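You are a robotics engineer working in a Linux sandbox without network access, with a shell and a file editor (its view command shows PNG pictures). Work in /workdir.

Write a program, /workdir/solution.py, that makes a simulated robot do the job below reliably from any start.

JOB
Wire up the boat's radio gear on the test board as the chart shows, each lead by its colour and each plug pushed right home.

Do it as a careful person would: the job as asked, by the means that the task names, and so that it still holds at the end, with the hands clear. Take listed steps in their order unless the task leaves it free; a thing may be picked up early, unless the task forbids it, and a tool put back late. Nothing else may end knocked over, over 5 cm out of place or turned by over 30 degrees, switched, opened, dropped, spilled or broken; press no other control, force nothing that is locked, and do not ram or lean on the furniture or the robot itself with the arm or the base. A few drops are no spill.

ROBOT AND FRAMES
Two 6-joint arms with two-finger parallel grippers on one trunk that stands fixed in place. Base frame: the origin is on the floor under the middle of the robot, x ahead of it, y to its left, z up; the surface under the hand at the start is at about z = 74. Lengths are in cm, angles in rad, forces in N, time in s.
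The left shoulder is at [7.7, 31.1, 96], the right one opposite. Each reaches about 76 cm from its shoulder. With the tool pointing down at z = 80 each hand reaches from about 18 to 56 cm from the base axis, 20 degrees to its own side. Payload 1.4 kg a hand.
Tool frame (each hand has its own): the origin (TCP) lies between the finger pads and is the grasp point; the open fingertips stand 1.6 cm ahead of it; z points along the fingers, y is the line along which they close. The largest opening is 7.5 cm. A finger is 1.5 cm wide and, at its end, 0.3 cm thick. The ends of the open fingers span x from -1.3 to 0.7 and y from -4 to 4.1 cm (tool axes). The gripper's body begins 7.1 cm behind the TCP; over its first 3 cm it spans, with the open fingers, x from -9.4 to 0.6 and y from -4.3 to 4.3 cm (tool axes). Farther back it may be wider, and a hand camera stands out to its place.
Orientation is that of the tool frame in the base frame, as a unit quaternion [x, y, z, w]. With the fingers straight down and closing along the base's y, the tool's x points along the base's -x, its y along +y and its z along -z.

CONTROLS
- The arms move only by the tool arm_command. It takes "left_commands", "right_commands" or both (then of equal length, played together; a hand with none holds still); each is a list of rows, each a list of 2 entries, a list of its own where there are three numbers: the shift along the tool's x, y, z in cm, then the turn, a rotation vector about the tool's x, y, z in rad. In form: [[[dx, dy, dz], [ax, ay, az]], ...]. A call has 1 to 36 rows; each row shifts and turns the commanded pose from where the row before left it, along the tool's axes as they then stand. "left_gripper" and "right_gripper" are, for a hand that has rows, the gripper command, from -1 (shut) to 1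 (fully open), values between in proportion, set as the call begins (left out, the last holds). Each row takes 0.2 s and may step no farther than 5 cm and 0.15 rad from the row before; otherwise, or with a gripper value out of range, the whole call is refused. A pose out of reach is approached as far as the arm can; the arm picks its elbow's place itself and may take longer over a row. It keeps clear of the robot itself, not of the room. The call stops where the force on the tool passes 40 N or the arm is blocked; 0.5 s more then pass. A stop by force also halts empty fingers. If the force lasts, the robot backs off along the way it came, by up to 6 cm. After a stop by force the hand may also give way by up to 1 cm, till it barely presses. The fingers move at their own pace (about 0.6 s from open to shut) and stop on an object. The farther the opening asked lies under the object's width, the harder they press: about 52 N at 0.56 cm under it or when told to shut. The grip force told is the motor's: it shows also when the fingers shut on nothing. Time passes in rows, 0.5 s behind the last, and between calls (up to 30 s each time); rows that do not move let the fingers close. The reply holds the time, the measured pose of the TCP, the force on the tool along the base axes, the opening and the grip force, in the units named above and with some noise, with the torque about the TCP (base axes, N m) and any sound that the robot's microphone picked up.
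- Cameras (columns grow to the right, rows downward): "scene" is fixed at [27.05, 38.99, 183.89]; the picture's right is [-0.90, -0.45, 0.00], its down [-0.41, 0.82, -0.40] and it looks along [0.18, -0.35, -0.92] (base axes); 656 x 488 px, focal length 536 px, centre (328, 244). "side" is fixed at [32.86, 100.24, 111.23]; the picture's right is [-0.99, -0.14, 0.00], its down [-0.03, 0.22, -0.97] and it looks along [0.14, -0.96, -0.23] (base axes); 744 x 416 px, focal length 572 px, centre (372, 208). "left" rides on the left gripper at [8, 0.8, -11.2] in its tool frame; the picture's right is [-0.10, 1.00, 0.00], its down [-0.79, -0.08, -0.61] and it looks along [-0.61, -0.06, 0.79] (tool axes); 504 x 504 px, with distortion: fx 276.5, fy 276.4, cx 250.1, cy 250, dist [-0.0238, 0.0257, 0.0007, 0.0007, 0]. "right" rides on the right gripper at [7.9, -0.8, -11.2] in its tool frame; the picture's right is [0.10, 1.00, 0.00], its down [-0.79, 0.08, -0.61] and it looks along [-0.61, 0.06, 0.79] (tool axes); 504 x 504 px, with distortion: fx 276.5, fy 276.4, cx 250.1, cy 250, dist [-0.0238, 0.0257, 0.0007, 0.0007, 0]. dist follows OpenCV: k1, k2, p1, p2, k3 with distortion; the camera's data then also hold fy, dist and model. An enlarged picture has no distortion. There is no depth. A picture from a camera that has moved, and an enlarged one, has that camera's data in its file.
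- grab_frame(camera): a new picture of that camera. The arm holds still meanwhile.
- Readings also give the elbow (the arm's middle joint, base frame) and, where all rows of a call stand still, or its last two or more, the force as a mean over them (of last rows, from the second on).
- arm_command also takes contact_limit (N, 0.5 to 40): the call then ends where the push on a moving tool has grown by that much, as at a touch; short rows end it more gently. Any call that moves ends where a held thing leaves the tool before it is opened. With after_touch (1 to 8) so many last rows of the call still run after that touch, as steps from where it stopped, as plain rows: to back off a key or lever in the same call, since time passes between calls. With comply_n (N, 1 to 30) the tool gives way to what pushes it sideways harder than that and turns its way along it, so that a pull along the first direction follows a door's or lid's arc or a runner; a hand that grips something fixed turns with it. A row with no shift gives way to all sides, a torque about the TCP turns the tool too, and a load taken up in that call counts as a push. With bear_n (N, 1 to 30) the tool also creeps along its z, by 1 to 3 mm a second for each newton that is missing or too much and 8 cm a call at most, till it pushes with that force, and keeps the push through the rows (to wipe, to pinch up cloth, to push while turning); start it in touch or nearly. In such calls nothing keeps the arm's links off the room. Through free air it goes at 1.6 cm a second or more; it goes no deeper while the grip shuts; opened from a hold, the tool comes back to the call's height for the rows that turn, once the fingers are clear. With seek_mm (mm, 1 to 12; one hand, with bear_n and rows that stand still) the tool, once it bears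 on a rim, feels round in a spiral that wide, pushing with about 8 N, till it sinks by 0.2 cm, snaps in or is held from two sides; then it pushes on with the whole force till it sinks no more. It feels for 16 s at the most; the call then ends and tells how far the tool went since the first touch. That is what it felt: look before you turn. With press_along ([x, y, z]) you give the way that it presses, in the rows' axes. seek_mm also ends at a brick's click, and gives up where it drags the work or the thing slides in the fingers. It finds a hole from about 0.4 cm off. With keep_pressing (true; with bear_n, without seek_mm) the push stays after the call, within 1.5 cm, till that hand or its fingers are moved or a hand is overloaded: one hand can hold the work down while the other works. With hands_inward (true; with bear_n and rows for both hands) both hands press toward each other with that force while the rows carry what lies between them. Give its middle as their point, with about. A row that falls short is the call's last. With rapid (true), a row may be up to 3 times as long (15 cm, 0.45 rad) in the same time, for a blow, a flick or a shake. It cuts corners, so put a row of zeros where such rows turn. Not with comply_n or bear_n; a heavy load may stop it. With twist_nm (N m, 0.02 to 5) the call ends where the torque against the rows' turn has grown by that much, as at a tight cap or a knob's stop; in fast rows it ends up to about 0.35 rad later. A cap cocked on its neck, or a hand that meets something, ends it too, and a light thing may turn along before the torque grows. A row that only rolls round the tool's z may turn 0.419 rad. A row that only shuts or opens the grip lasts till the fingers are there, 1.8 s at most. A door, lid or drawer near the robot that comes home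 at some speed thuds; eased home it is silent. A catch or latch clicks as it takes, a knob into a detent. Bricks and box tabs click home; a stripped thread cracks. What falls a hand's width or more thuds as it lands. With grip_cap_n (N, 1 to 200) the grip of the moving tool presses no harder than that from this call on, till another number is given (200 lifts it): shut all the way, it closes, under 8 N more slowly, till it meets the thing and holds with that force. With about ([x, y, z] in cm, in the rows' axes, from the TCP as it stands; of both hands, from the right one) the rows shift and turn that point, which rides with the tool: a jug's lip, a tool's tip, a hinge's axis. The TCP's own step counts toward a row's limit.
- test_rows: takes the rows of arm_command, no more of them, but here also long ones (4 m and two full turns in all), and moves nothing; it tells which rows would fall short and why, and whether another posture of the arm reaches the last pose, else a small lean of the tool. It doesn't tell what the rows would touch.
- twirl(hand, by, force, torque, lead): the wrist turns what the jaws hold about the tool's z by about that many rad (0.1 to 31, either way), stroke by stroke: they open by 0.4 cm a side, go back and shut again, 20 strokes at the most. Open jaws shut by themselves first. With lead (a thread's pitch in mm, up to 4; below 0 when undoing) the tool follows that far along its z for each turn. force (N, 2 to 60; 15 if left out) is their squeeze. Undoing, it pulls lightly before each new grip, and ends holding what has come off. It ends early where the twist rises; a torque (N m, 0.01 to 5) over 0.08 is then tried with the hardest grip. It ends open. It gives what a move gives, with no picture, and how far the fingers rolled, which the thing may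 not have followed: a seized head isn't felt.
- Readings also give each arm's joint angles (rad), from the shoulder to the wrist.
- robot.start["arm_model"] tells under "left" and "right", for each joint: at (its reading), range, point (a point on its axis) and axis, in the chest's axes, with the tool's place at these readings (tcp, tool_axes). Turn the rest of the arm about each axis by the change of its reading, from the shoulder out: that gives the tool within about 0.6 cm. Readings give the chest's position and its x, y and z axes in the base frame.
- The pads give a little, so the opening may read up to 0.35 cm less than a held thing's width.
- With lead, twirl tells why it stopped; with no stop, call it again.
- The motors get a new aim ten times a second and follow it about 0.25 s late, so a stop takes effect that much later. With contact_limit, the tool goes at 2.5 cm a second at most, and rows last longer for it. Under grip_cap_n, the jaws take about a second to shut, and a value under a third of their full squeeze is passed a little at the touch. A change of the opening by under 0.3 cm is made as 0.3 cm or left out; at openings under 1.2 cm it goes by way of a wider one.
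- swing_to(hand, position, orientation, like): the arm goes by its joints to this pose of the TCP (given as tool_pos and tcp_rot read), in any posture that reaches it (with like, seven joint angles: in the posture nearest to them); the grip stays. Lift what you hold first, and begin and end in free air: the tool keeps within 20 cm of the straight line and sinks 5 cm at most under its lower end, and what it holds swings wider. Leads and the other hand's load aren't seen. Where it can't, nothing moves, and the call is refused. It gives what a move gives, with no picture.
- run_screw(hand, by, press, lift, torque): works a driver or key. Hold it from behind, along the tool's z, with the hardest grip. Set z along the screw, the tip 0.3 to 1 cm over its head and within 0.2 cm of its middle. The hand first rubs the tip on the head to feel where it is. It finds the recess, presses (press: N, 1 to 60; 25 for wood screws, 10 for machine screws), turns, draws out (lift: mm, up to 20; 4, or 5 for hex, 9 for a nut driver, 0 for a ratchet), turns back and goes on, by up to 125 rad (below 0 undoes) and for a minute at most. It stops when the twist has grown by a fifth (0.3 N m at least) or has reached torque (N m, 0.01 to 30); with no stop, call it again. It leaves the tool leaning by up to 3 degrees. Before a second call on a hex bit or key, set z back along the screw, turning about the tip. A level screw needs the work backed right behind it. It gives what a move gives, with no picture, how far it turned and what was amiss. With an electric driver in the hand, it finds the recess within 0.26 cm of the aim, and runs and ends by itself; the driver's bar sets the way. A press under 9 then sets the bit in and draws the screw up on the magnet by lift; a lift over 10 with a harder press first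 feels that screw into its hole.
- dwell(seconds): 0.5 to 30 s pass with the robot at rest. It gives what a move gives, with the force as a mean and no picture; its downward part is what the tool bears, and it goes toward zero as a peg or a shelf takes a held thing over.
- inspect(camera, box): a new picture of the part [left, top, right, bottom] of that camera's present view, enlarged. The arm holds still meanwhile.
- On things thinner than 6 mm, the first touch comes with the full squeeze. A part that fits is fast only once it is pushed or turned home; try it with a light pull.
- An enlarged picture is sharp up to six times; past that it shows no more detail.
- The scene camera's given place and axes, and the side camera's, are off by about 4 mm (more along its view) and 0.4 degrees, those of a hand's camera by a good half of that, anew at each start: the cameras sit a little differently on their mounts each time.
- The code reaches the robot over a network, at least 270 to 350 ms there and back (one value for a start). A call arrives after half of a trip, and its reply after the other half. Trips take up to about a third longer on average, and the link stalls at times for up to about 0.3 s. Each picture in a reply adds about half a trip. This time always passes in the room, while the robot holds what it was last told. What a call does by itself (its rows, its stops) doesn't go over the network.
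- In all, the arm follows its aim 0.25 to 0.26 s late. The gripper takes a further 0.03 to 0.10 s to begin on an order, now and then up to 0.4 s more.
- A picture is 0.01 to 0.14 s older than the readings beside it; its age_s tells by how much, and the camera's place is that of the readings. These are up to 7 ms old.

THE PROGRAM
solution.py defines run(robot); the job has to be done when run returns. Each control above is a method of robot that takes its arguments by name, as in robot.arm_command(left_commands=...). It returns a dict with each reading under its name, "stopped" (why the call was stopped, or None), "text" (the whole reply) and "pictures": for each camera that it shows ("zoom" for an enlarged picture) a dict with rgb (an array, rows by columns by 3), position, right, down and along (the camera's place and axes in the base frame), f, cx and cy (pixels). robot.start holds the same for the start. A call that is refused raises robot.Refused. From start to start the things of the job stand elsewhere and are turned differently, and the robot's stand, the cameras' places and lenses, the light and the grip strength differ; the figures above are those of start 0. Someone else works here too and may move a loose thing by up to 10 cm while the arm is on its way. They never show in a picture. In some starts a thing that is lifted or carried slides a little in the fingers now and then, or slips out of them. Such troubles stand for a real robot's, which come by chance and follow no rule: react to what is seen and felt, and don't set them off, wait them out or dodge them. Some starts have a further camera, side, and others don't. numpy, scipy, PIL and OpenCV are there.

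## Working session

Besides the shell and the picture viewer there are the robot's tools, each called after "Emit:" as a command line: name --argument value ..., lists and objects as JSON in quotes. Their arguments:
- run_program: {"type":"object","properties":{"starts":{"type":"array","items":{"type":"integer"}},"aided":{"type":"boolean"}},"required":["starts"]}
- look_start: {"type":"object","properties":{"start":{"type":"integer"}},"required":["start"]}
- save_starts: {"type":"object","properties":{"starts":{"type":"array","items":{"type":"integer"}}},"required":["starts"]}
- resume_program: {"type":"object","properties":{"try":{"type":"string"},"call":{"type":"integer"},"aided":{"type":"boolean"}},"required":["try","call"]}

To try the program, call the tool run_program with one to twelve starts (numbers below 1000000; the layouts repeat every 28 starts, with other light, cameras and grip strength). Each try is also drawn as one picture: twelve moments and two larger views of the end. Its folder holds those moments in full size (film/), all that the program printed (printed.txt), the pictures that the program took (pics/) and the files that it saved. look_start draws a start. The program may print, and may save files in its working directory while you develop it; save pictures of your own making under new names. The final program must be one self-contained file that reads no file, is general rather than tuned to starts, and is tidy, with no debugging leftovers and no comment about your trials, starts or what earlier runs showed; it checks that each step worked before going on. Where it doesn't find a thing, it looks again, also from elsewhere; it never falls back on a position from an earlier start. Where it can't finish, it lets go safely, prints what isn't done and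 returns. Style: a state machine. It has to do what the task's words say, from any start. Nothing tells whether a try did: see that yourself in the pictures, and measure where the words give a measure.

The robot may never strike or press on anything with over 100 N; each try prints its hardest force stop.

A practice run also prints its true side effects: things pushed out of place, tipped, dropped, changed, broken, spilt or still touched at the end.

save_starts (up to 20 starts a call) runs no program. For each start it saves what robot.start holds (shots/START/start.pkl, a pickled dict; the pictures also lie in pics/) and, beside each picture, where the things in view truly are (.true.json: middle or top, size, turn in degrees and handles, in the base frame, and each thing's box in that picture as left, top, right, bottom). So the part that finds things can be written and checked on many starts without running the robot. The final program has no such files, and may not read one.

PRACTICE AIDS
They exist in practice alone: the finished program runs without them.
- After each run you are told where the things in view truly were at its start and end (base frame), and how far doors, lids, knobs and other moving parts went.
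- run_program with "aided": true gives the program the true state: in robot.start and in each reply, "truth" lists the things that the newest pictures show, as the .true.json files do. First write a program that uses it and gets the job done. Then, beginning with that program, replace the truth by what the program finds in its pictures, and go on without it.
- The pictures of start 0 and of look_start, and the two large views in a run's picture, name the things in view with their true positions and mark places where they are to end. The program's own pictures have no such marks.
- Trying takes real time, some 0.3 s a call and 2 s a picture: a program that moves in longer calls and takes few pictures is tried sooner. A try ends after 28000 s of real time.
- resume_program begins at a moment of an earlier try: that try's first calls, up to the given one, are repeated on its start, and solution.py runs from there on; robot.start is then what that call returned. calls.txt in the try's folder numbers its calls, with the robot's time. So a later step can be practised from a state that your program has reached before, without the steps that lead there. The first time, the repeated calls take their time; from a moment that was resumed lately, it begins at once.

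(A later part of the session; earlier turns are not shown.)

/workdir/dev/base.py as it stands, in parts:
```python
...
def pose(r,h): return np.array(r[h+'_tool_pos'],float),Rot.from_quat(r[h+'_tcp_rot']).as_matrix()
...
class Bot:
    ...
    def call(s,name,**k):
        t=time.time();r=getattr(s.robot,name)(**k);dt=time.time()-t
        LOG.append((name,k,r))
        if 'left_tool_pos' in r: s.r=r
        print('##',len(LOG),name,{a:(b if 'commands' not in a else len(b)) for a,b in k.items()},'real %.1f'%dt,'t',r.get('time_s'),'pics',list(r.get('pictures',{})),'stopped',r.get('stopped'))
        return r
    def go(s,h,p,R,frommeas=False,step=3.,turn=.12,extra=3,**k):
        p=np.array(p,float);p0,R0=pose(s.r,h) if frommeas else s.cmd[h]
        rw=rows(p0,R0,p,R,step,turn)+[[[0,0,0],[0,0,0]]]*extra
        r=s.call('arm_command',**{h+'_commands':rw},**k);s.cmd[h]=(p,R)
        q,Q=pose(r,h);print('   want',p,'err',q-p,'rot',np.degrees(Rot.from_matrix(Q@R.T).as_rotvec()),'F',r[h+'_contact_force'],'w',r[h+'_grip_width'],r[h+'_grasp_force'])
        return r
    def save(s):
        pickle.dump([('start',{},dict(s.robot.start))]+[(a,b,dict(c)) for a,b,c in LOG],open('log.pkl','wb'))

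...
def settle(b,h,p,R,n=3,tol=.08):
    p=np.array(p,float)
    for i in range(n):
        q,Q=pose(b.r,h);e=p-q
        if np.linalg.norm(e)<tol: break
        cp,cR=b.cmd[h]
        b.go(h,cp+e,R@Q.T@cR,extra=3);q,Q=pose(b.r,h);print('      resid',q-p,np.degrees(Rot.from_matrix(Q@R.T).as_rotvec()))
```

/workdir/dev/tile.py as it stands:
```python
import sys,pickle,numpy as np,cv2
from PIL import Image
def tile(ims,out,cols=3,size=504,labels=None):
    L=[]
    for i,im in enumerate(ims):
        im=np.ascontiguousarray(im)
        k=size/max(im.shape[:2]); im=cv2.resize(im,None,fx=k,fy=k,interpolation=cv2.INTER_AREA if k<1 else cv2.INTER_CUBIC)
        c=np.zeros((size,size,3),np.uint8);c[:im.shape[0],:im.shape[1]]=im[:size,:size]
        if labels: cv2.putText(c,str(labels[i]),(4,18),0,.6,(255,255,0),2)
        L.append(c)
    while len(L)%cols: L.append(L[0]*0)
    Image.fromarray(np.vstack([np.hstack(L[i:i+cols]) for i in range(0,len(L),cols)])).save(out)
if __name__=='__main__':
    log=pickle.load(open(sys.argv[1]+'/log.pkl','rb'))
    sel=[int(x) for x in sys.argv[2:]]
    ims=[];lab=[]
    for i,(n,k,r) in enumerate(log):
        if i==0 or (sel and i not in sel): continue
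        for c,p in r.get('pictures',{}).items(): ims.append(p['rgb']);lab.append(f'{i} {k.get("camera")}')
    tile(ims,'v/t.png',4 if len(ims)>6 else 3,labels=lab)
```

View /workdir/v/t.png

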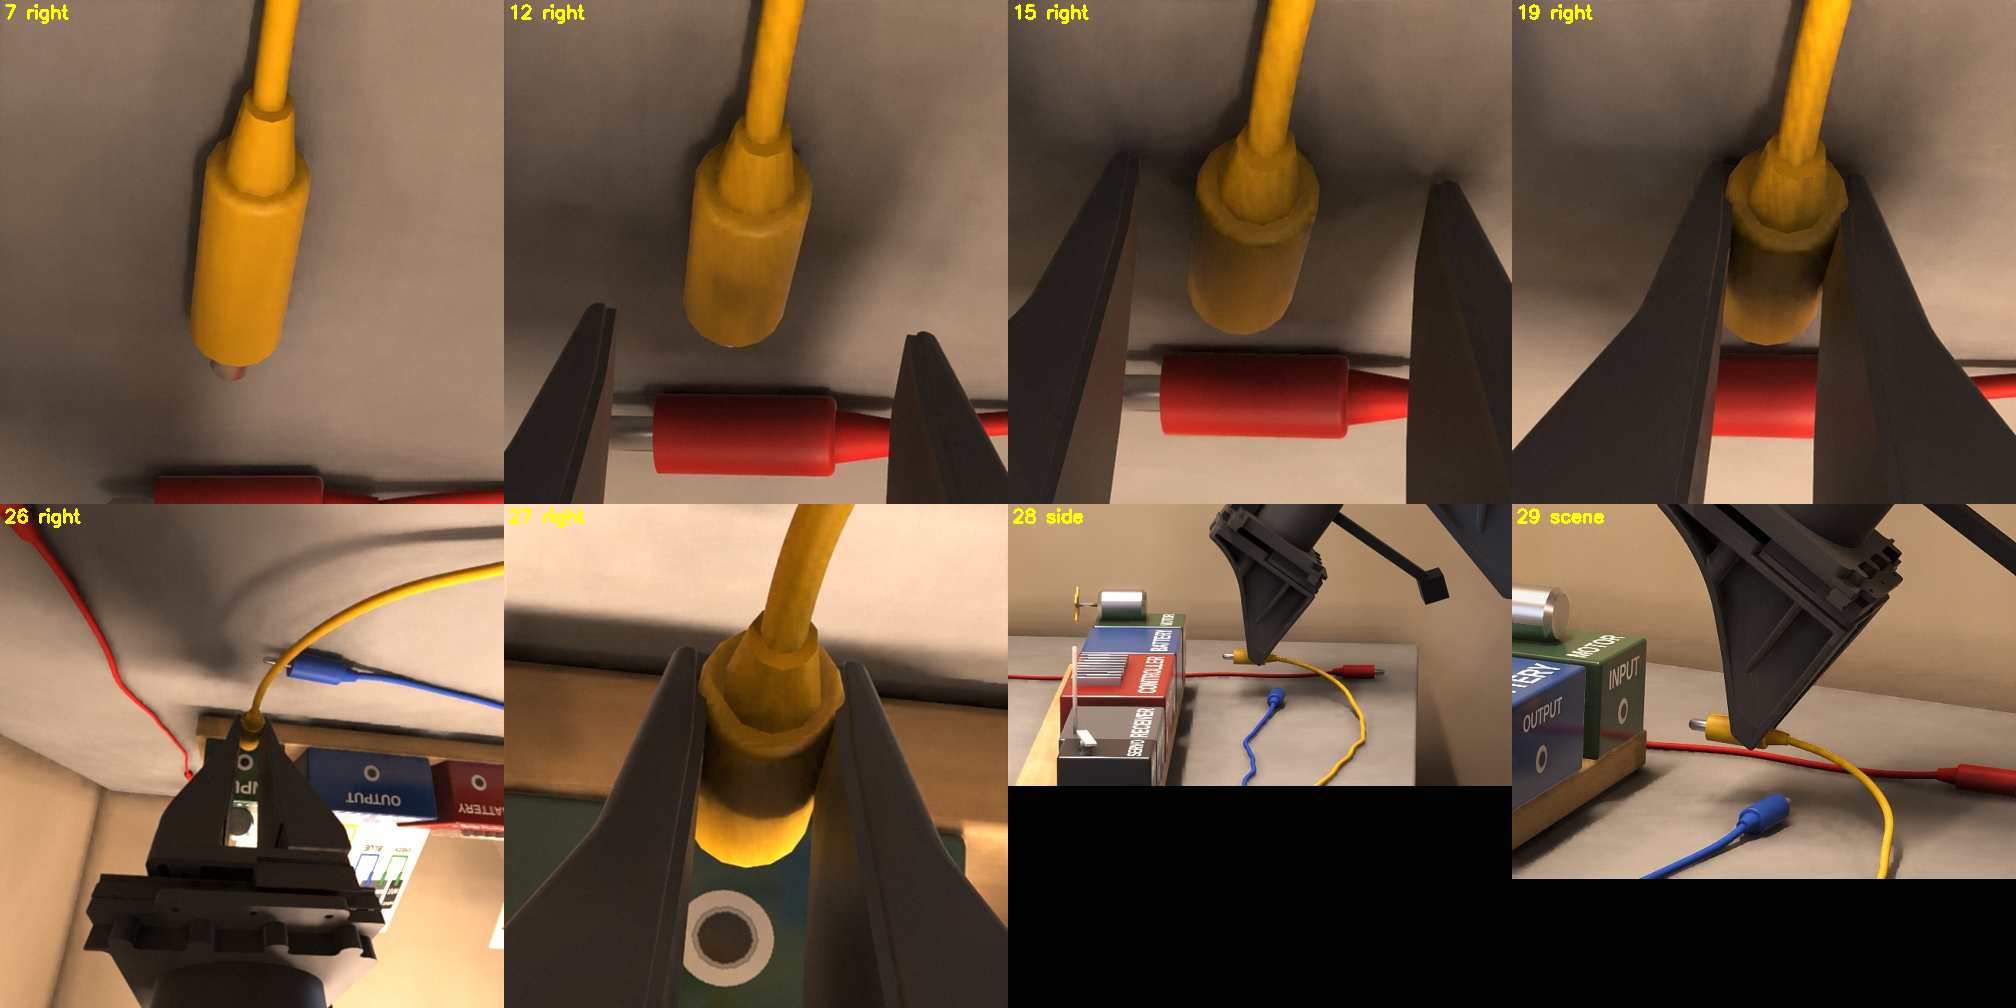

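```bash
cd /workdir && cat > /tmp/dims.py <<'E'
import pickle,numpy as np,cv2,sys
sys.path.insert(0,'dev');from tile import tile
from scipy.optimize import least_squares
np.set_printoptions(precision=3,suppress=True,linewidth=200)
def pic(run,i): return list(pickle.load(open(f'runs/{run}/log.pkl','rb'))[i][2]['pictures'].values())[0]
def pr(c,P):
    d=P-c['position'];z=d@c['along']
    return np.stack([c['cx']-.5+c['f']*(d@c['right'])/z,c['cy']-.5+c['f']*(d@c['down'])/z],-1)
def hull(c,P,d,prof):
    a=np.cross(d,[0,0,1]);a/=np.linalg.norm(a);b=np.cross(d,a);t=np.linspace(0,2*np.pi,48,endpoint=False)
    q=pr(c,np.vstack([P+d*s+r*(np.outer(np.cos(t),a)+np.outer(np.sin(t),b)) for s,r in prof]))
    return q[cv2.convexHull(q.astype('f4'),returnPoints=False)[:,0]]
def sd(H,p):
    e=np.roll(H,-1,0)-H;n=np.stack([e[:,1],-e[:,0]],1);n/=np.linalg.norm(n,axis=1)[:,None]
    return (p@n.T-(n*H).sum(1)).max(1)
ims=[]
for run,i,col,P,ya in (('004_start0',14,'b',[44.6,-18.9],269),('004_start0',15,'b',[44.6,-18.9],269),('006_start23',12,'r',[34.9,-46.5],186),('006_start23',7,'y',[34.9,-40.7],266),('006_start23',12,'y',[34.9,-40.7],266),('005_start0',6,'y',[35.1,-21.1],264)):
    c=pic(run,i);im=cv2.GaussianBlur(c['rgb'].astype('f4'),(0,0),1)+3;R,G,B=im.transpose(2,0,1)
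    m={'b':B>R*1.35,'r':(R>G*2.2)&(R>B*2.2),'y':(G>B*1.9)&(R<G*2)}[col]
    q=max(cv2.findContours(m.astype('u1'),cv2.RETR_EXTERNAL,cv2.CHAIN_APPROX_NONE)[0],key=len)[:,0].astype(float)
    def parts(x):
        d=np.array([np.cos(x[2]),np.sin(x[2]),0]);Pp=np.array([x[0],x[1],74.6]);L,r,l2,r1,r2=x[3:]
        return [hull(c,Pp,d,[(0,r),(-L+.08,r),(-L,r-.08)]),hull(c,Pp,d,[(-L,r1),(-L-l2,r2)])],Pp,d
    def res(x): 
        H=parts(x)[0];return np.r_[np.minimum(sd(H[0],q),sd(H[1],q))+.5,(x[5:]-[.9,.42,.27])*5]
    x=np.r_[P,np.radians(ya),2.7,.6,.9,.42,.27]
    dt=cv2.distanceTransform(m.astype('u1'),2,5);v,u=np.nonzero(dt>.85*dt.max());ray=c['along']+c['right']*(u.mean()-c['cx'])/c['f']+c['down']*(v.mean()-c['cy'])/c['f']
    x[:2]=(c['position']+ray*(74.6-c['position'][2])/ray[2])[:2]+1.35*np.array([np.cos(x[2]),np.sin(x[2])])
    for fs in(5,2,1): x=least_squares(res,x,loss='arctan',f_scale=fs*2).x
    print(run,i,col,x[:2],np.degrees(x[2]).round(1),'L,r,l2,r1,r2',x[3:],'scaled to r=.6',x[3:]*.6/x[4])
    o=c['rgb'].copy();H,Pp,d=parts(x)
    for h in H+[hull(c,Pp,d,[(0,.175 if col=='b' else .275),(1.4 if col=='b' else 1,.175 if col=='b' else .275)])]: cv2.polylines(o,[(h*16).astype('i4')],True,(0,255,0),1,cv2.LINE_AA,4)
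    ims.append(o)
tile(ims,'v/t.png')
E
python3 /tmp/dims.py
```

```text
004_start0 14 b [ 44.759 -19.905] 268.1 L,r,l2,r1,r2 [2.688 0.602 1.425 0.412 0.193] scaled to r=.6 [2.681 0.6   1.421 0.411 0.192]
004_start0 15 b [ 44.761 -19.901] 268.1 L,r,l2,r1,r2 [2.688 0.601 0.61  0.412 0.316] scaled to r=.6 [2.682 0.6   0.609 0.411 0.316]
006_start23 12 r [ 33.388 -46.79 ] 186.0 L,r,l2,r1,r2 [2.692 0.595 0.859 0.414 0.274] scaled to r=.6 [2.715 0.6   0.866 0.417 0.277]
006_start23 7 y [ 34.613 -42.118] 265.4 L,r,l2,r1,r2 [2.714 0.611 2.056 0.41  0.144] scaled to r=.6 [2.666 0.6   2.019 0.403 0.142]
006_start23 12 y [ 34.564 -41.994] 265.7 L,r,l2,r1,r2 [2.76  0.608 2.689 0.196 0.178] scaled to r=.6 [2.721 0.6   2.651 0.193 0.175]
005_start0 6 y [ 34.86 -22.6 ] 263.9 L,r,l2,r1,r2 [ 2.66   0.628  2.619  0.197 -0.182] scaled to r=.6 [ 2.543  0.6    2.504  0.189 -0.174]
```

View /workdir/v/t.png

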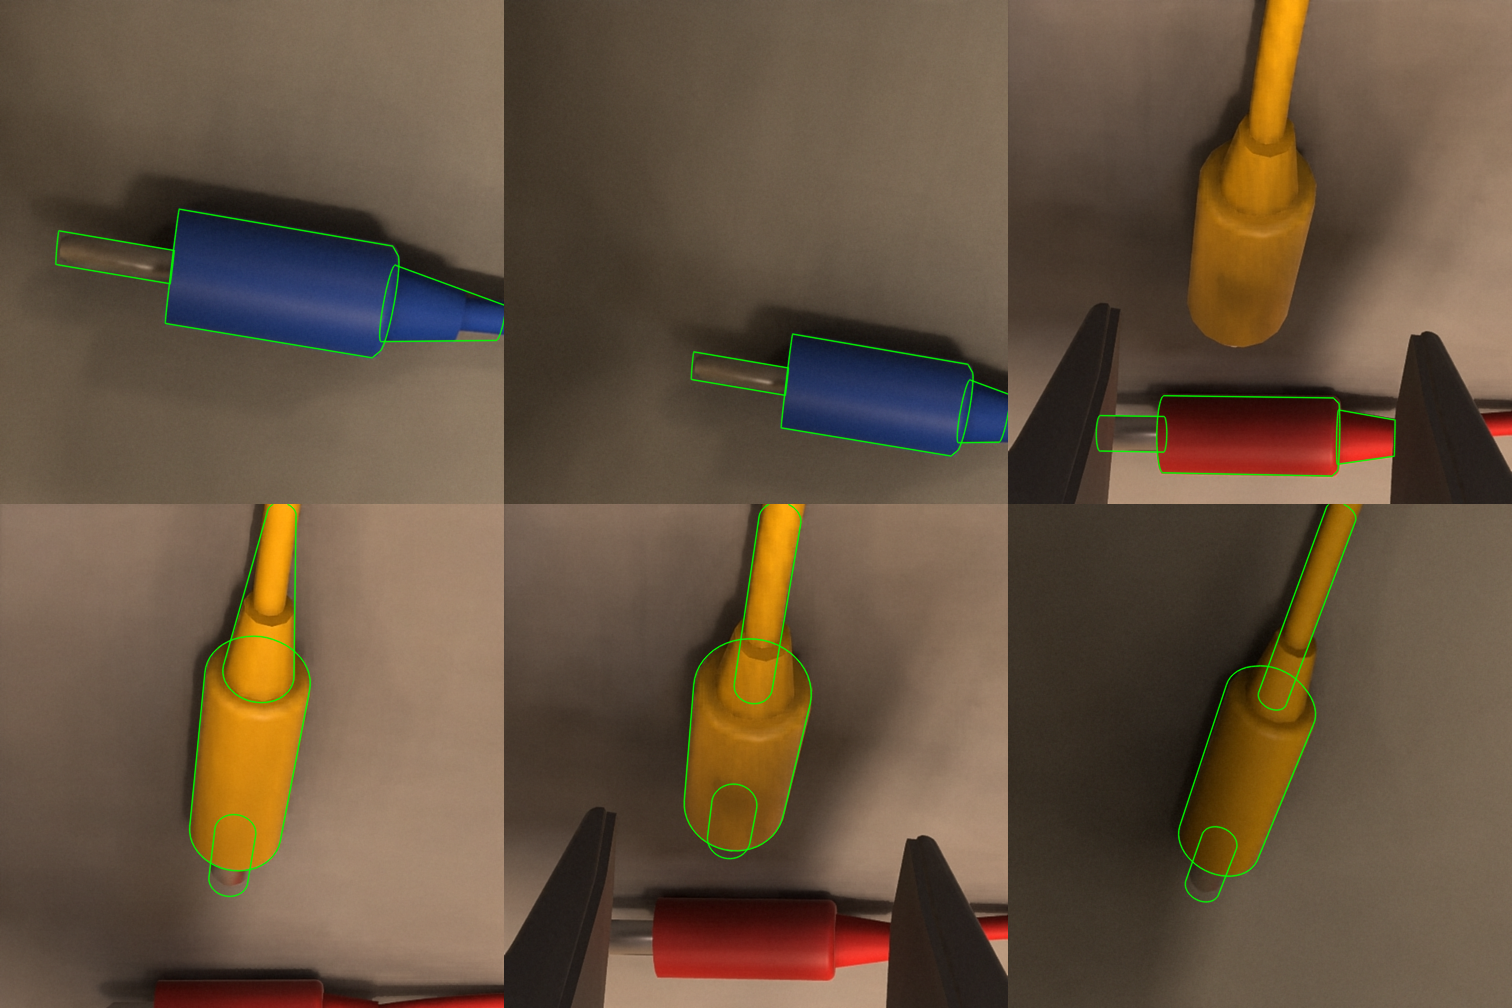

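```bash
cd /workdir
cat > dev/vis0.py <<'E'
from scipy.ndimage import map_coordinates
from scipy.optimize import least_squares
UP=np.array([0,0,1.])
def unit(v): return v/np.linalg.norm(v,axis=-1,keepdims=True)
def heading(yaw,rise=0.): return np.array([np.cos(yaw)*np.cos(rise),np.sin(yaw)*np.cos(rise),np.sin(rise)])
class View:
    def __init__(s,p):
        s.rgb=p['rgb'];s.img=cv2.GaussianBlur(p['rgb'].astype(np.float32),(0,0),.7)
        s.pos=np.array(p['position'],float);s.R=np.stack([p['right'],p['down'],p['along']],1);s.f=p['f'];s.c=np.array([p['cx'],p['cy']])-.5
    def project(s,P):
        d=(P-s.pos)@s.R;return s.c+s.f*d[...,:2]/d[...,2:]
    def ray(s,uv):
        uv=np.asarray(uv,float);return np.concatenate([(uv-s.c)/s.f,np.ones(uv.shape[:-1]+(1,))],-1)@s.R.T
    def sample(s,uv):
        return cv2.remap(s.img,uv[...,0].astype('f4'),uv[...,1].astype('f4'),cv2.INTER_LINEAR,borderMode=cv2.BORDER_REPLICATE)
def tint(rgb,col):
    r,g,b=np.moveaxis(np.log(rgb+6),-1,0)
    return {'yellow':np.minimum(g-b-.25,(.85-(r-g))*3),'red':np.minimum(r-g,r-b)-.2,'green':np.minimum(g-r+.15,g-b),'blue':np.minimum(b-r+.25,(b-g+.15)*1.5)}[col]
def find_edges(v,uv,n,reach,value,floor):
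    t=np.arange(-reach-4,reach+4.1,.5);rgb=v.sample(uv[:,None]+t[None,:,None]*n[:,None]);a=value(rgb)
    k=4;step=a[:,:-2*k]-a[:,2*k:];step=step[:,4:-4];tt=t[k+4:-k-4]
    i=np.argmax(step*(1-.3*(tt/reach)**2),1);r=np.arange(len(uv));ok=step[r,i]>floor
    g=np.linalg.norm(np.gradient(rgb,axis=1),axis=2);j=i[:,None]+k+4+np.arange(-6,7);g=g[r[:,None],j]
    w=np.clip(g-.5*g.max(1,keepdims=True),0,None)+1e-9;off=(w*t[j]).sum(1)/w.sum(1)
    q=uv+off[:,None]*n;ok&=(q>3).all(1)&(q<np.array(v.img.shape[1::-1])-4).all(1)
    return q,ok
def plug_axes(x):
    d=heading(x[3],x[4]);a=unit(np.cross(UP,d));return np.stack([d,a,np.cross(d,a)])
def plug_outline(v,x):
    A=plug_axes(x);c=A@(v.pos-x[:3]);rho=np.hypot(c[1],c[2]);p0=np.arctan2(c[2],c[1]);P=[];Q=[]
    def pt(s,r,ph): s,r,ph=np.broadcast_arrays(s,r,ph);return np.stack([s,r*np.cos(p0+ph),r*np.sin(p0+ph)],-1)
    for s0,r0,s1,r1,n in((-.1,.6,-2.55,.6,14),(-2.85,.397,-3.5,.295,4)):
        k=(r1-r0)/(s1-s0);ph=np.arccos(np.clip((r0+k*(c[0]-s0))/rho,-1,1));s=np.linspace(s0,s1,n);r=r0+k*(s-s0)
        for sg in(1,-1): P.append(pt(s,r,sg*ph));Q.append(pt(s,r+.02,sg*ph))
    ph=np.arccos(min(1,.6/rho))
    for s,r,out in((0,.6,1),(-2.65,.585,-1)):
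        a=np.linspace(ph,2*np.pi-ph,22)[1:-1] if (c[0]-s)*out>0 else np.linspace(-ph,ph,22)[1:-1]
        P.append(pt(s,r,a));Q.append(pt(s+.02*out,r,a))
    out=[]
    for p,q in zip(P,Q):
        uv=v.project(x[:3]+p@A);t=unit(np.gradient(uv,axis=0));n=np.stack([t[:,1],-t[:,0]],1)
        n*=np.sign(((v.project(x[:3]+q@A)-uv)*n).sum(1))[:,None];out.append((p,uv,n))
    return [np.vstack(o) for o in zip(*out)]
def fit_plug(v,x0,col,sig,reaches=(.3,.15,.07,.04)):
    x=np.array(x0,float);scale=v.f/np.linalg.norm(x[:3]-v.pos)
    for reach in reaches:
        P,uv,n=plug_outline(v,x);q,ok=find_edges(v,uv,n,max(3,round(reach*scale)),lambda c:np.clip(tint(c,col),.1,1.),.18)
        def res(y):
            e=((v.project(y[:3]+P[ok]@plug_axes(y))-q[ok])*n[ok]).sum(1);s=max(1.2,reach*scale/3)
            return np.r_[np.sign(e)*np.sqrt(np.log1p((e/s)**2))*s/1.5,(y-x0)/sig]
        x=least_squares(res,x).x
    e=((v.project(x[:3]+P@plug_axes(x))-q)*n).sum(1)
    return x,ok&(abs(e)<max(1.2,.025*scale)),q,ok
def fit_ring(v,P0,yaw,reaches=(.25,.12,.05,.04)):
    x=np.array(P0,float);scale=v.f/np.linalg.norm(x-v.pos);t=np.linspace(0,2*np.pi,72,endpoint=False)
    C=.611*(np.outer(np.cos(t),heading(yaw+np.pi/2))+np.outer(np.sin(t),UP))
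    for reach in reaches:
        uv=v.project(x+C);n=unit(uv-v.project(x));q,ok=find_edges(v,uv,n,max(3,round(reach*scale)),lambda c:np.log(c.min(-1)+8),.2)
        def res(y):
            e=((v.project(y+C[ok])-q[ok])*n[ok]).sum(1);s=max(.7,reach*scale/4)
            return np.r_[np.sign(e)*np.sqrt(np.log1p((e/s)**2))*s,(y-P0)/1.]
        x=least_squares(res,x).x
    e=((v.project(x+C)-q)*n).sum(1)
    return x,ok&(abs(e)<1),q,ok
def find_ring(v,P0,yaw,span=1.8):
    k=20;l=heading(yaw+np.pi/2);g=np.arange(-span-1,span+1,1/k);Y,Z=np.meshgrid(g,g)
    im=np.log(v.sample(v.project(P0+Y[...,None]*l+Z[...,None]*UP)).min(-1)+8)
    t=np.arange(-.85,.851,1/k);r=np.hypot(*np.meshgrid(t,t));T=((r<.61)&(r>.33)).astype('f4')
    m=cv2.matchTemplate(im,T,cv2.TM_CCOEFF_NORMED);i,j=np.unravel_index(m.argmax(),m.shape)
    return P0+l*(g[j]+.85)+UP*(g[i]+.85),m.max()
def draw(o,q,good,ok):
    for p,g,k in zip(q,good,ok):
        if k: cv2.circle(o,tuple(int(a) for a in p*16),24,(0,255,0) if g else (255,0,255),-1,cv2.LINE_AA,4)
E
cat > /tmp/a.py <<'E'
exec(open('dev/base.py').read());exec(open('dev/vis0.py').read())
import sys;sys.path.insert(0,'dev');from tile import tile
log=pickle.load(open('runs/006_start23/log.pkl','rb'));ims=[];D=np.radians
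for i,j in((7,5),(12,11),(15,14),(19,18),(21,20),(27,25)):
    v=View(log[i][2]['pictures']['zoom']);p,R=pose(log[j][2],'right')
    if i<19: x0=np.r_[34.6,-42.1,74.6,D(266),0]
    else:
        d=R@[-np.cos(D(35)),0,np.sin(D(35))];x0=np.r_[p+R@hold,np.arctan2(d[1],d[0]),0]
    x,good,q,ok=fit_plug(v,x0,'yellow',np.array([.5,.5,.5,.2,.1]))
    if i==15: hold=R.T@(x[:3]-p);hold[1]=0
    d=R.T@heading(x[3],x[4])
    print(i,x[:3],np.degrees(x[3:]),good.sum(),'in tool',R.T@(x[:3]-p),np.degrees([np.arctan2(d[2],-d[0]),np.arcsin(d[1])]))
    o=v.rgb.copy();draw(o,q,good,ok);ims.append(o)
a=D(4);S=np.array([52.9,-14.7,77.4])-5*heading(a)-22.8*heading(a+np.pi/2)
P,sc=find_ring(v,S,a);x,good,q,ok=fit_ring(v,P,a);print(S,P,sc,x,good.sum());draw(ims[-1],q,good,ok)
tile(ims,'v/t.png')
E
python3 /tmp/a.py
```

```text
7 [ 34.623 -41.893  74.77 ] [265.44   -0.955] 66 in tool [ 2.604 -0.108  7.631] [36.054 -0.227]
12 [ 34.578 -41.642  74.766] [265.534  -0.445] 65 in tool [-0.05  -0.286  3.415] [35.612 -0.209]
15 [ 34.605 -41.609  74.734] [265.457  -0.125] 48 in tool [-1.056 -0.38   1.979] [35.181 -0.437]
19 [ 34.862 -42.184  74.674] [-94.153   3.601] 38 in tool [-1.487 -0.033  2.358] [31.466 -0.136]
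21 [ 34.36  -42.023  79.768] [-93.939   2.64 ] 36 in tool [-1.436 -0.065  2.28 ] [32.382 -0.01 ]
27 [ 45.701 -37.957  77.051] [4.368 7.464] 39 in tool [-1.834  0.108  2.938] [27.469  0.108]
[ 49.503 -37.793  77.4  ] [ 49.496 -37.693  77.35 ] 0.8687388 [ 49.052 -37.751  77.463] 57
```

View /workdir/v/t.png

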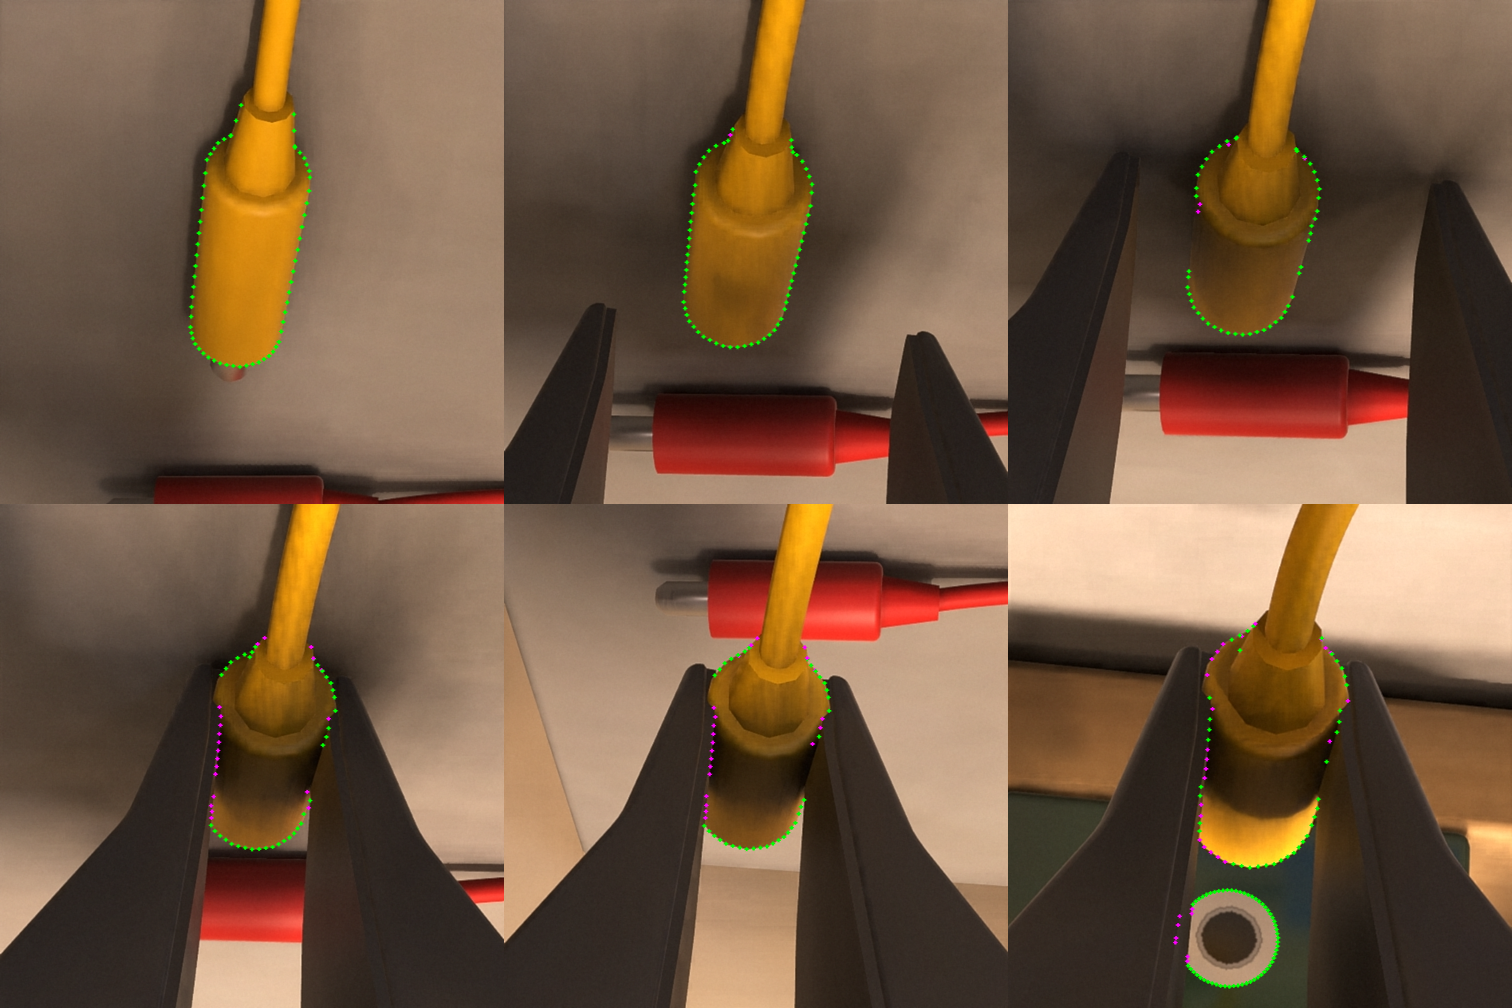

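```bash
cd /workdir && python3 - <<'E'
s=open('dev/vis0.py').read()
s=s.replace("def fit_plug(v,x0,col,sig,reaches=(.3,.15,.07,.04)):","def fit_plug(v,x0,col,sig,reaches=(.3,.15,.07,.04),held=False):")
s=s.replace("    x=np.array(x0,float);scale=v.f/np.linalg.norm(x[:3]-v.pos)\n","    x=np.array(x0,float);scale=v.f/np.linalg.norm(x[:3]-v.pos);los=unit(x[:3]-v.pos)\n")
s=s.replace(",.1,1.),.18)\n",",.1,1.),.18)\n        if held: ok&=(abs(P[:,1])<.45)|(P[:,0]<-2.5)\n")
s=s.replace("(y-x0)/sig]","(y-x0)/sig,held*((y-x0)[:3]@los)/.03]")
open('dev/vis0.py','w').write(s)
E
python3 /tmp/a.py >/dev/null; sed -i 's/np.array(\[.5,.5,.5,.2,.1\]))/np.array([.5,.5,.5,.2,.1]),held=i>15)/' /tmp/a.py; python3 /tmp/a.py
cat dev/base.py dev/vis0.py > solution.py; cat >> solution.py <<'E'
def run(robot):
    b=Bot(robot);D=np.radians;h='right';a=D(4);n=heading(a)
    hold=np.array([-1.056,0,1.979]);dh=np.array([-np.cos(D(35)),0,np.sin(D(35))])
    S=np.array([49.05,-37.75,77.46])
    def look():
        nonlocal S
        v=View(b.call('inspect',camera=h,box=[208,186,292,270])['pictures']['zoom']);p,R=pose(b.r,h);d=R@dh
        x,good,q,ok=fit_plug(v,np.r_[p+R@hold,np.arctan2(d[1],d[0]),np.arcsin(d[2])],'yellow',np.array([.5,.5,.5,.2,.1]),held=True)
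        P,sc=find_ring(v,S,a,.8);s,g2,q2,ok2=fit_ring(v,P,a)
        if g2.sum()>25: S=s
        d=heading(x[3],x[4]);tip=x[:3]+d*1.0
        print('   plug in tool',R.T@(x[:3]-p),np.degrees(x[3:]),good.sum(),'ring',s,round(sc,2),g2.sum(),'tip-ring',tip-S)
        return R.T@(tip-p),R.T@d
    def rd(): r=b.r;print('     ',pose(r,h)[0],np.degrees(Rot.from_matrix(pose(r,h)[1]@R.T).as_rotvec()),r[h+'_contact_force'],r[h+'_ft_torque'],r[h+'_grip_width'],r['text'].split('chest axes')[1][55:],[l for l in r['text'].split('\n') if 'sound' in l or 'hear' in l])
    tip,d=look();p,R=pose(b.r,h)
    R=Rot.align_vectors([n],[R@d])[0].as_matrix()@R
    for gap in(1.2,.5):
        t=S-n*gap-R@tip
        q,Q=pose(b.r,h);b.go(h,b.cmd[h][0]+t-q,R@Q.T@b.cmd[h][1],step=1);settle(b,h,t,R,2);tip,d=look()
    zoomat2=lambda:(b.call('inspect',camera='scene',box=[430,250,520,320]))
    zoomat2()
    for i in range(5):
        b.go(h,b.cmd[h][0]+n*.5,b.cmd[h][1],step=.25,extra=2);rd();look()
        if i in(1,4):zoomat2()
    b.save()
E
```

```text
7 [ 34.623 -41.893  74.77 ] [265.44   -0.955] 66 in tool [ 2.604 -0.108  7.631] [36.054 -0.227]
12 [ 34.578 -41.642  74.766] [265.534  -0.445] 65 in tool [-0.05  -0.286  3.415] [35.612 -0.209]
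15 [ 34.605 -41.609  74.734] [265.457  -0.125] 48 in tool [-1.056 -0.38   1.979] [35.181 -0.437]
19 [ 34.865 -41.651  74.836] [-93.874   0.926] 29 in tool [-1.145 -0.067  1.92 ] [34.141  0.131]
21 [ 34.363 -41.584  79.903] [-93.818   0.468] 28 in tool [-1.154 -0.095  1.918] [34.553  0.137]
27 [ 44.53  -38.157  77.422] [4.183 1.245] 30 in tool [-1.077 -0.008  1.958] [33.689 -0.037]
[ 49.503 -37.793  77.4  ] [ 49.496 -37.693  77.35 ] 0.8687388 [ 49.052 -37.751  77.463] 57
```

Emit:
resume_program --try "006_start23" --call 25

```text
start 23: the program ran to its end; ended at 68 s after 22 calls; force stops 0; side effects: rg yellow b is still touched; picture: runs/007_start23/film.png
truly, at the start (base frame, cm): green lead middle [54.6, 15.6, 74.2]; green plug middle [36.3, 16.3, 74.6], turned 88.0 degrees; green plug middle [72.9, 14.9, 74.6], turned -92.0 degrees; blue lead middle [42.2, -17.3, 74.2]; blue plug middle [43.0, 1.0, 74.6], turned -2.0 degrees; blue plug middle [41.4, -35.6, 74.6], turned 178.0 degrees; yellow lead middle [36.4, -20.2, 74.2]; yellow plug middle [38.0, 0.4, 74.6], turned -4.0 degrees; yellow plug middle [34.9, -40.7, 74.6], turned 176.0 degrees; red lead middle [52.9, -44.6, 74.2]; red plug middle [34.9, -46.5, 74.6], turned 96.0 degrees; red plug middle [70.9, -42.9, 74.6], turned -84.0 degrees; radio test board middle [52.9, -14.7, 80.2], turned -86.0 degrees; scrap tray middle [38.5, 26.0, 75.4], turned -90.0 degrees
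truly, at the end (base frame, cm): green lead middle [54.6, 15.6, 74.2]; green plug middle [36.3, 16.3, 74.6], turned 88.0 degrees; green plug middle [72.9, 14.9, 74.6], turned -92.0 degrees; blue lead middle [42.2, -17.3, 74.2]; blue plug middle [43.0, 1.0, 74.6], turned -2.0 degrees; blue plug middle [41.4, -35.6, 74.6], turned 178.0 degrees; yellow lead middle [37.1, -23.9, 74.7]; yellow plug middle [37.4, -4.0, 74.6], turned -6.0 degrees; yellow plug middle [47.0, -37.7, 76.4], turned -86.0 degrees; red lead middle [52.9, -44.6, 74.2]; red plug middle [34.9, -46.5, 74.6], turned 96.0 degrees; red plug middle [70.9, -42.9, 74.6], turned -84.0 degrees; radio test board middle [52.9, -14.7, 80.2], turned -86.0 degrees; motor clamp middle [36.8, 42.0, 74.5], turned -95.0 degrees; new motor middle [39.4, 54.2, 75.1], turned -86.0 degrees; thumb nut middle [42.3, 42.0, 74.8], turned 0.0 degrees
 real 1.0 t None pics ['zoom'] stopped None
   plug in tool [-1.128 -0.021  1.926] [3.806 0.749] 29 ring [ 49.679 -37.465  77.289] 0.43 34 tip-ring [-0.94 -0.1   0.07]
## 13 arm_command {'right_commands': 5} real 1.9 t 58.9 pics [] stopped None
   want [ 46.915 -37.939  78.778] err [-1.105  0.169 -0.668] rot [1.215 0.277 1.531] F [-3.5, -0.7, 0.4] w 1.07 50.0
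      [ 45.81 -37.77  78.11] [-0.077  1.005 -0.322] [-3.5, -0.7, 0.4] [0.01, -0.03, 0.02] 1.07  []
## 14 inspect {'camera': 'right', 'box': [208, 186, 292, 270]} real 0.8 t None pics ['zoom'] stopped None
   plug in tool [-1.083  0.011  1.953] [3.814 0.21 ] 30 ring [ 53.288 -37.057  76.16 ] 0.54 19 tip-ring [-0.908 -0.106 -0.233]
## 15 inspect {'camera': 'scene', 'box': [430, 250, 520, 320]} real 0.9 t None pics ['zoom'] stopped None
## 16 arm_command {'right_commands': 5} real 1.8 t 62.0 pics [] stopped None
   want [ 47.413 -37.904  78.778] err [-1.543  0.194 -0.868] rot [1.15  1.327 1.266] F [-4.6, 0.4, 1.1] w 1.07 49.7
      [ 45.87 -37.71  77.91] [-0.158  2.057 -0.576] [-4.6, 0.4, 1.1] [-0.03, -0.02, 0.04] 1.07  []
## 17 inspect {'camera': 'right', 'box': [208, 186, 292, 270]} real 0.9 t None pics ['zoom'] stopped None
   plug in tool [-1.092  0.02   1.948] [ 3.572 -0.448] 31 ring [ 49.13  -37.487  77.499] 0.62 51 tip-ring [-0.314 -0.029 -0.681]
## 18 arm_command {'right_commands': 5} real 1.7 t 64.4 pics [] stopped None
   want [ 47.912 -37.869  78.778] err [-2.022  0.229 -1.128] rot [1.274 2.304 1.173] F [-4.7, -0.6, 1.4] w 1.07 50.4
      [ 45.89 -37.64  77.65] [-0.049  3.037 -0.657] [-4.7, -0.6, 1.4] [-0.04, -0.02, -0.03] 1.07 1.0]] []
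## 19 inspect {'camera': 'right', 'box': [208, 186, 292, 270]} real 0.7 t None pics ['zoom'] stopped None
   plug in tool [-1.122 -0.022  1.93 ] [ 3.163 -1.662] 30 ring [ 49.192 -37.486  77.495] 0.64 51 tip-ring [-0.355 -0.01  -0.96 ]
## 20 arm_command {'right_commands': 5} real 1.7 t 66.9 pics [] stopped None
   want [ 48.411 -37.834  78.778] err [-2.491  0.214 -1.278] rot [1.319 3.358 0.94 ] F [-6.3, -0.3, 1.9] w 1.07 50.1
      [ 45.92 -37.62  77.5 ] [-0.02   4.094 -0.877] [-6.3, -0.3, 1.9] [0.02, -0.06, 0.04] 1.07 1.0]] []
## 21 inspect {'camera': 'right', 'box': [208, 186, 292, 270]} real 0.7 t None pics ['zoom'] stopped None
   plug in tool [-1.118 -0.005  1.933] [ 3.059 -2.729] 31 ring [ 49.271 -37.472  77.488] 0.5 35 tip-ring [-0.428  0.005 -1.161]
## 22 inspect {'camera': 'scene', 'box': [430, 250, 520, 320]} real 0.7 t None pics ['zoom'] stopped None
```

```bash
cd /workdir && head -28 runs/007_start23/printed.txt | cut -c1-170; python3 dev/tile.py runs/007_start23 5 9 10 12 14 15 17 22
```

```text
## 1 inspect {'camera': 'right', 'box': [208, 186, 292, 270]} real 0.8 t None pics ['zoom'] stopped None
   plug in tool [-1.081  0.011  1.954] [4.191 1.275] 30 ring [ 49.046 -37.733  77.468] 0.87 57 tip-ring [-3.517 -0.331 -0.015]
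## 2 arm_command {'right_commands': 6} real 2.3 t 44.5 pics [] stopped None
   want [ 44.871 -38.031  78.492] err [-0.431 -0.149 -0.332] rot [ 0.278 -0.79   1.09 ] F [-2.2, -0.2, 0.7] w 1.07 49.9
## 3 arm_command {'right_commands': 4} real 2.1 t 46.2 pics [] stopped None
   want [ 45.303 -37.882  78.824] err [-0.333  0.112 -0.274] rot [ 1.083 -1.205  1.978] F [-2.9, -0.3, -0.4] w 1.07 49.2
      resid [0.099 0.261 0.058] [ 0.803 -0.41   0.893]
## 4 arm_command {'right_commands': 4} real 1.5 t 47.8 pics [] stopped None
   want [ 45.204 -38.143  78.766] err [-0.414  0.183 -0.356] rot [ 1.136 -0.802  1.697] F [-2.4, -0.2, 0.5] w 1.07 50.4
      resid [-0.081  0.071 -0.082] [ 0.054  0.395 -0.286]
## 5 inspect {'camera': 'right', 'box': [208, 186, 292, 270]} real 0.8 t None pics ['zoom'] stopped None
   plug in tool [-1.073  0.006  1.962] [ 3.819 -0.477] 29 ring [ 49.135 -37.547  77.444] 0.71 49 tip-ring [-1.376 -0.217 -0.091]
## 6 arm_command {'right_commands': 4} real 1.5 t 50.1 pics [] stopped None
   want [ 46.075 -37.975  78.836] err [-0.335  0.205 -0.326] rot [ 1.205 -0.761  1.783] F [-1.8, -0.5, 0.6] w 1.07 50.2
## 7 arm_command {'right_commands': 4} real 1.4 t 51.8 pics [] stopped None
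   want [ 45.996 -37.997  78.807] err [-0.256  0.217 -0.297] rot [ 1.281 -0.726  1.862] F [-0.7, -0.3, 0.6] w 1.07 50.1
      resid [0.079 0.012 0.029] [0.076 0.034 0.078]
## 8 arm_command {'right_commands': 4} real 1.2 t 53.4 pics [] stopped None
   want [ 45.917 -38.008  78.778] err [-0.187  0.228 -0.268] rot [ 1.356 -0.691  1.941] F [-0.5, -0.8, 0.0] w 1.07 49.5
      resid [0.069 0.012 0.029] [0.076 0.034 0.078]
## 9 inspect {'camera': 'right', 'box': [208, 186, 292, 270]} real 0.9 t None pics ['zoom'] stopped None
   plug in tool [-1.105 -0.008  1.939] [3.928 1.198] 29 ring [ 52.171 -37.137  76.485] 0.33 20 tip-ring [-0.416 -0.035  0.088]
## 10 inspect {'camera': 'scene', 'box': [430, 250, 520, 320]} real 0.9 t None pics ['zoom'] stopped None
## 11 arm_command {'right_commands': 5} real 1.6 t 56.4 pics [] stopped None
   want [ 46.416 -37.974  78.778] err [-0.676  0.234 -0.448] rot [ 1.164 -0.445  1.761] F [-2.9, 0.2, 0.6] w 1.07 49.7
      [ 45.74 -37.74  78.33] [-0.118  0.28  -0.1  ] [-2.9, 0.2, 0.6] [0.03, -0.05, 0.04] 1.07  []
## 12 inspect {'camera': 'right', 'box': [208, 186, 292, 270]} real 1.0 t None pics ['zoom'] stopped None
   plug in tool [-1.128 -0.021  1.926] [3.806 0.749] 29 ring [ 49.679 -37.465  77.289] 0.43 34 tip-ring [-0.94 -0.1   0.07]
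```

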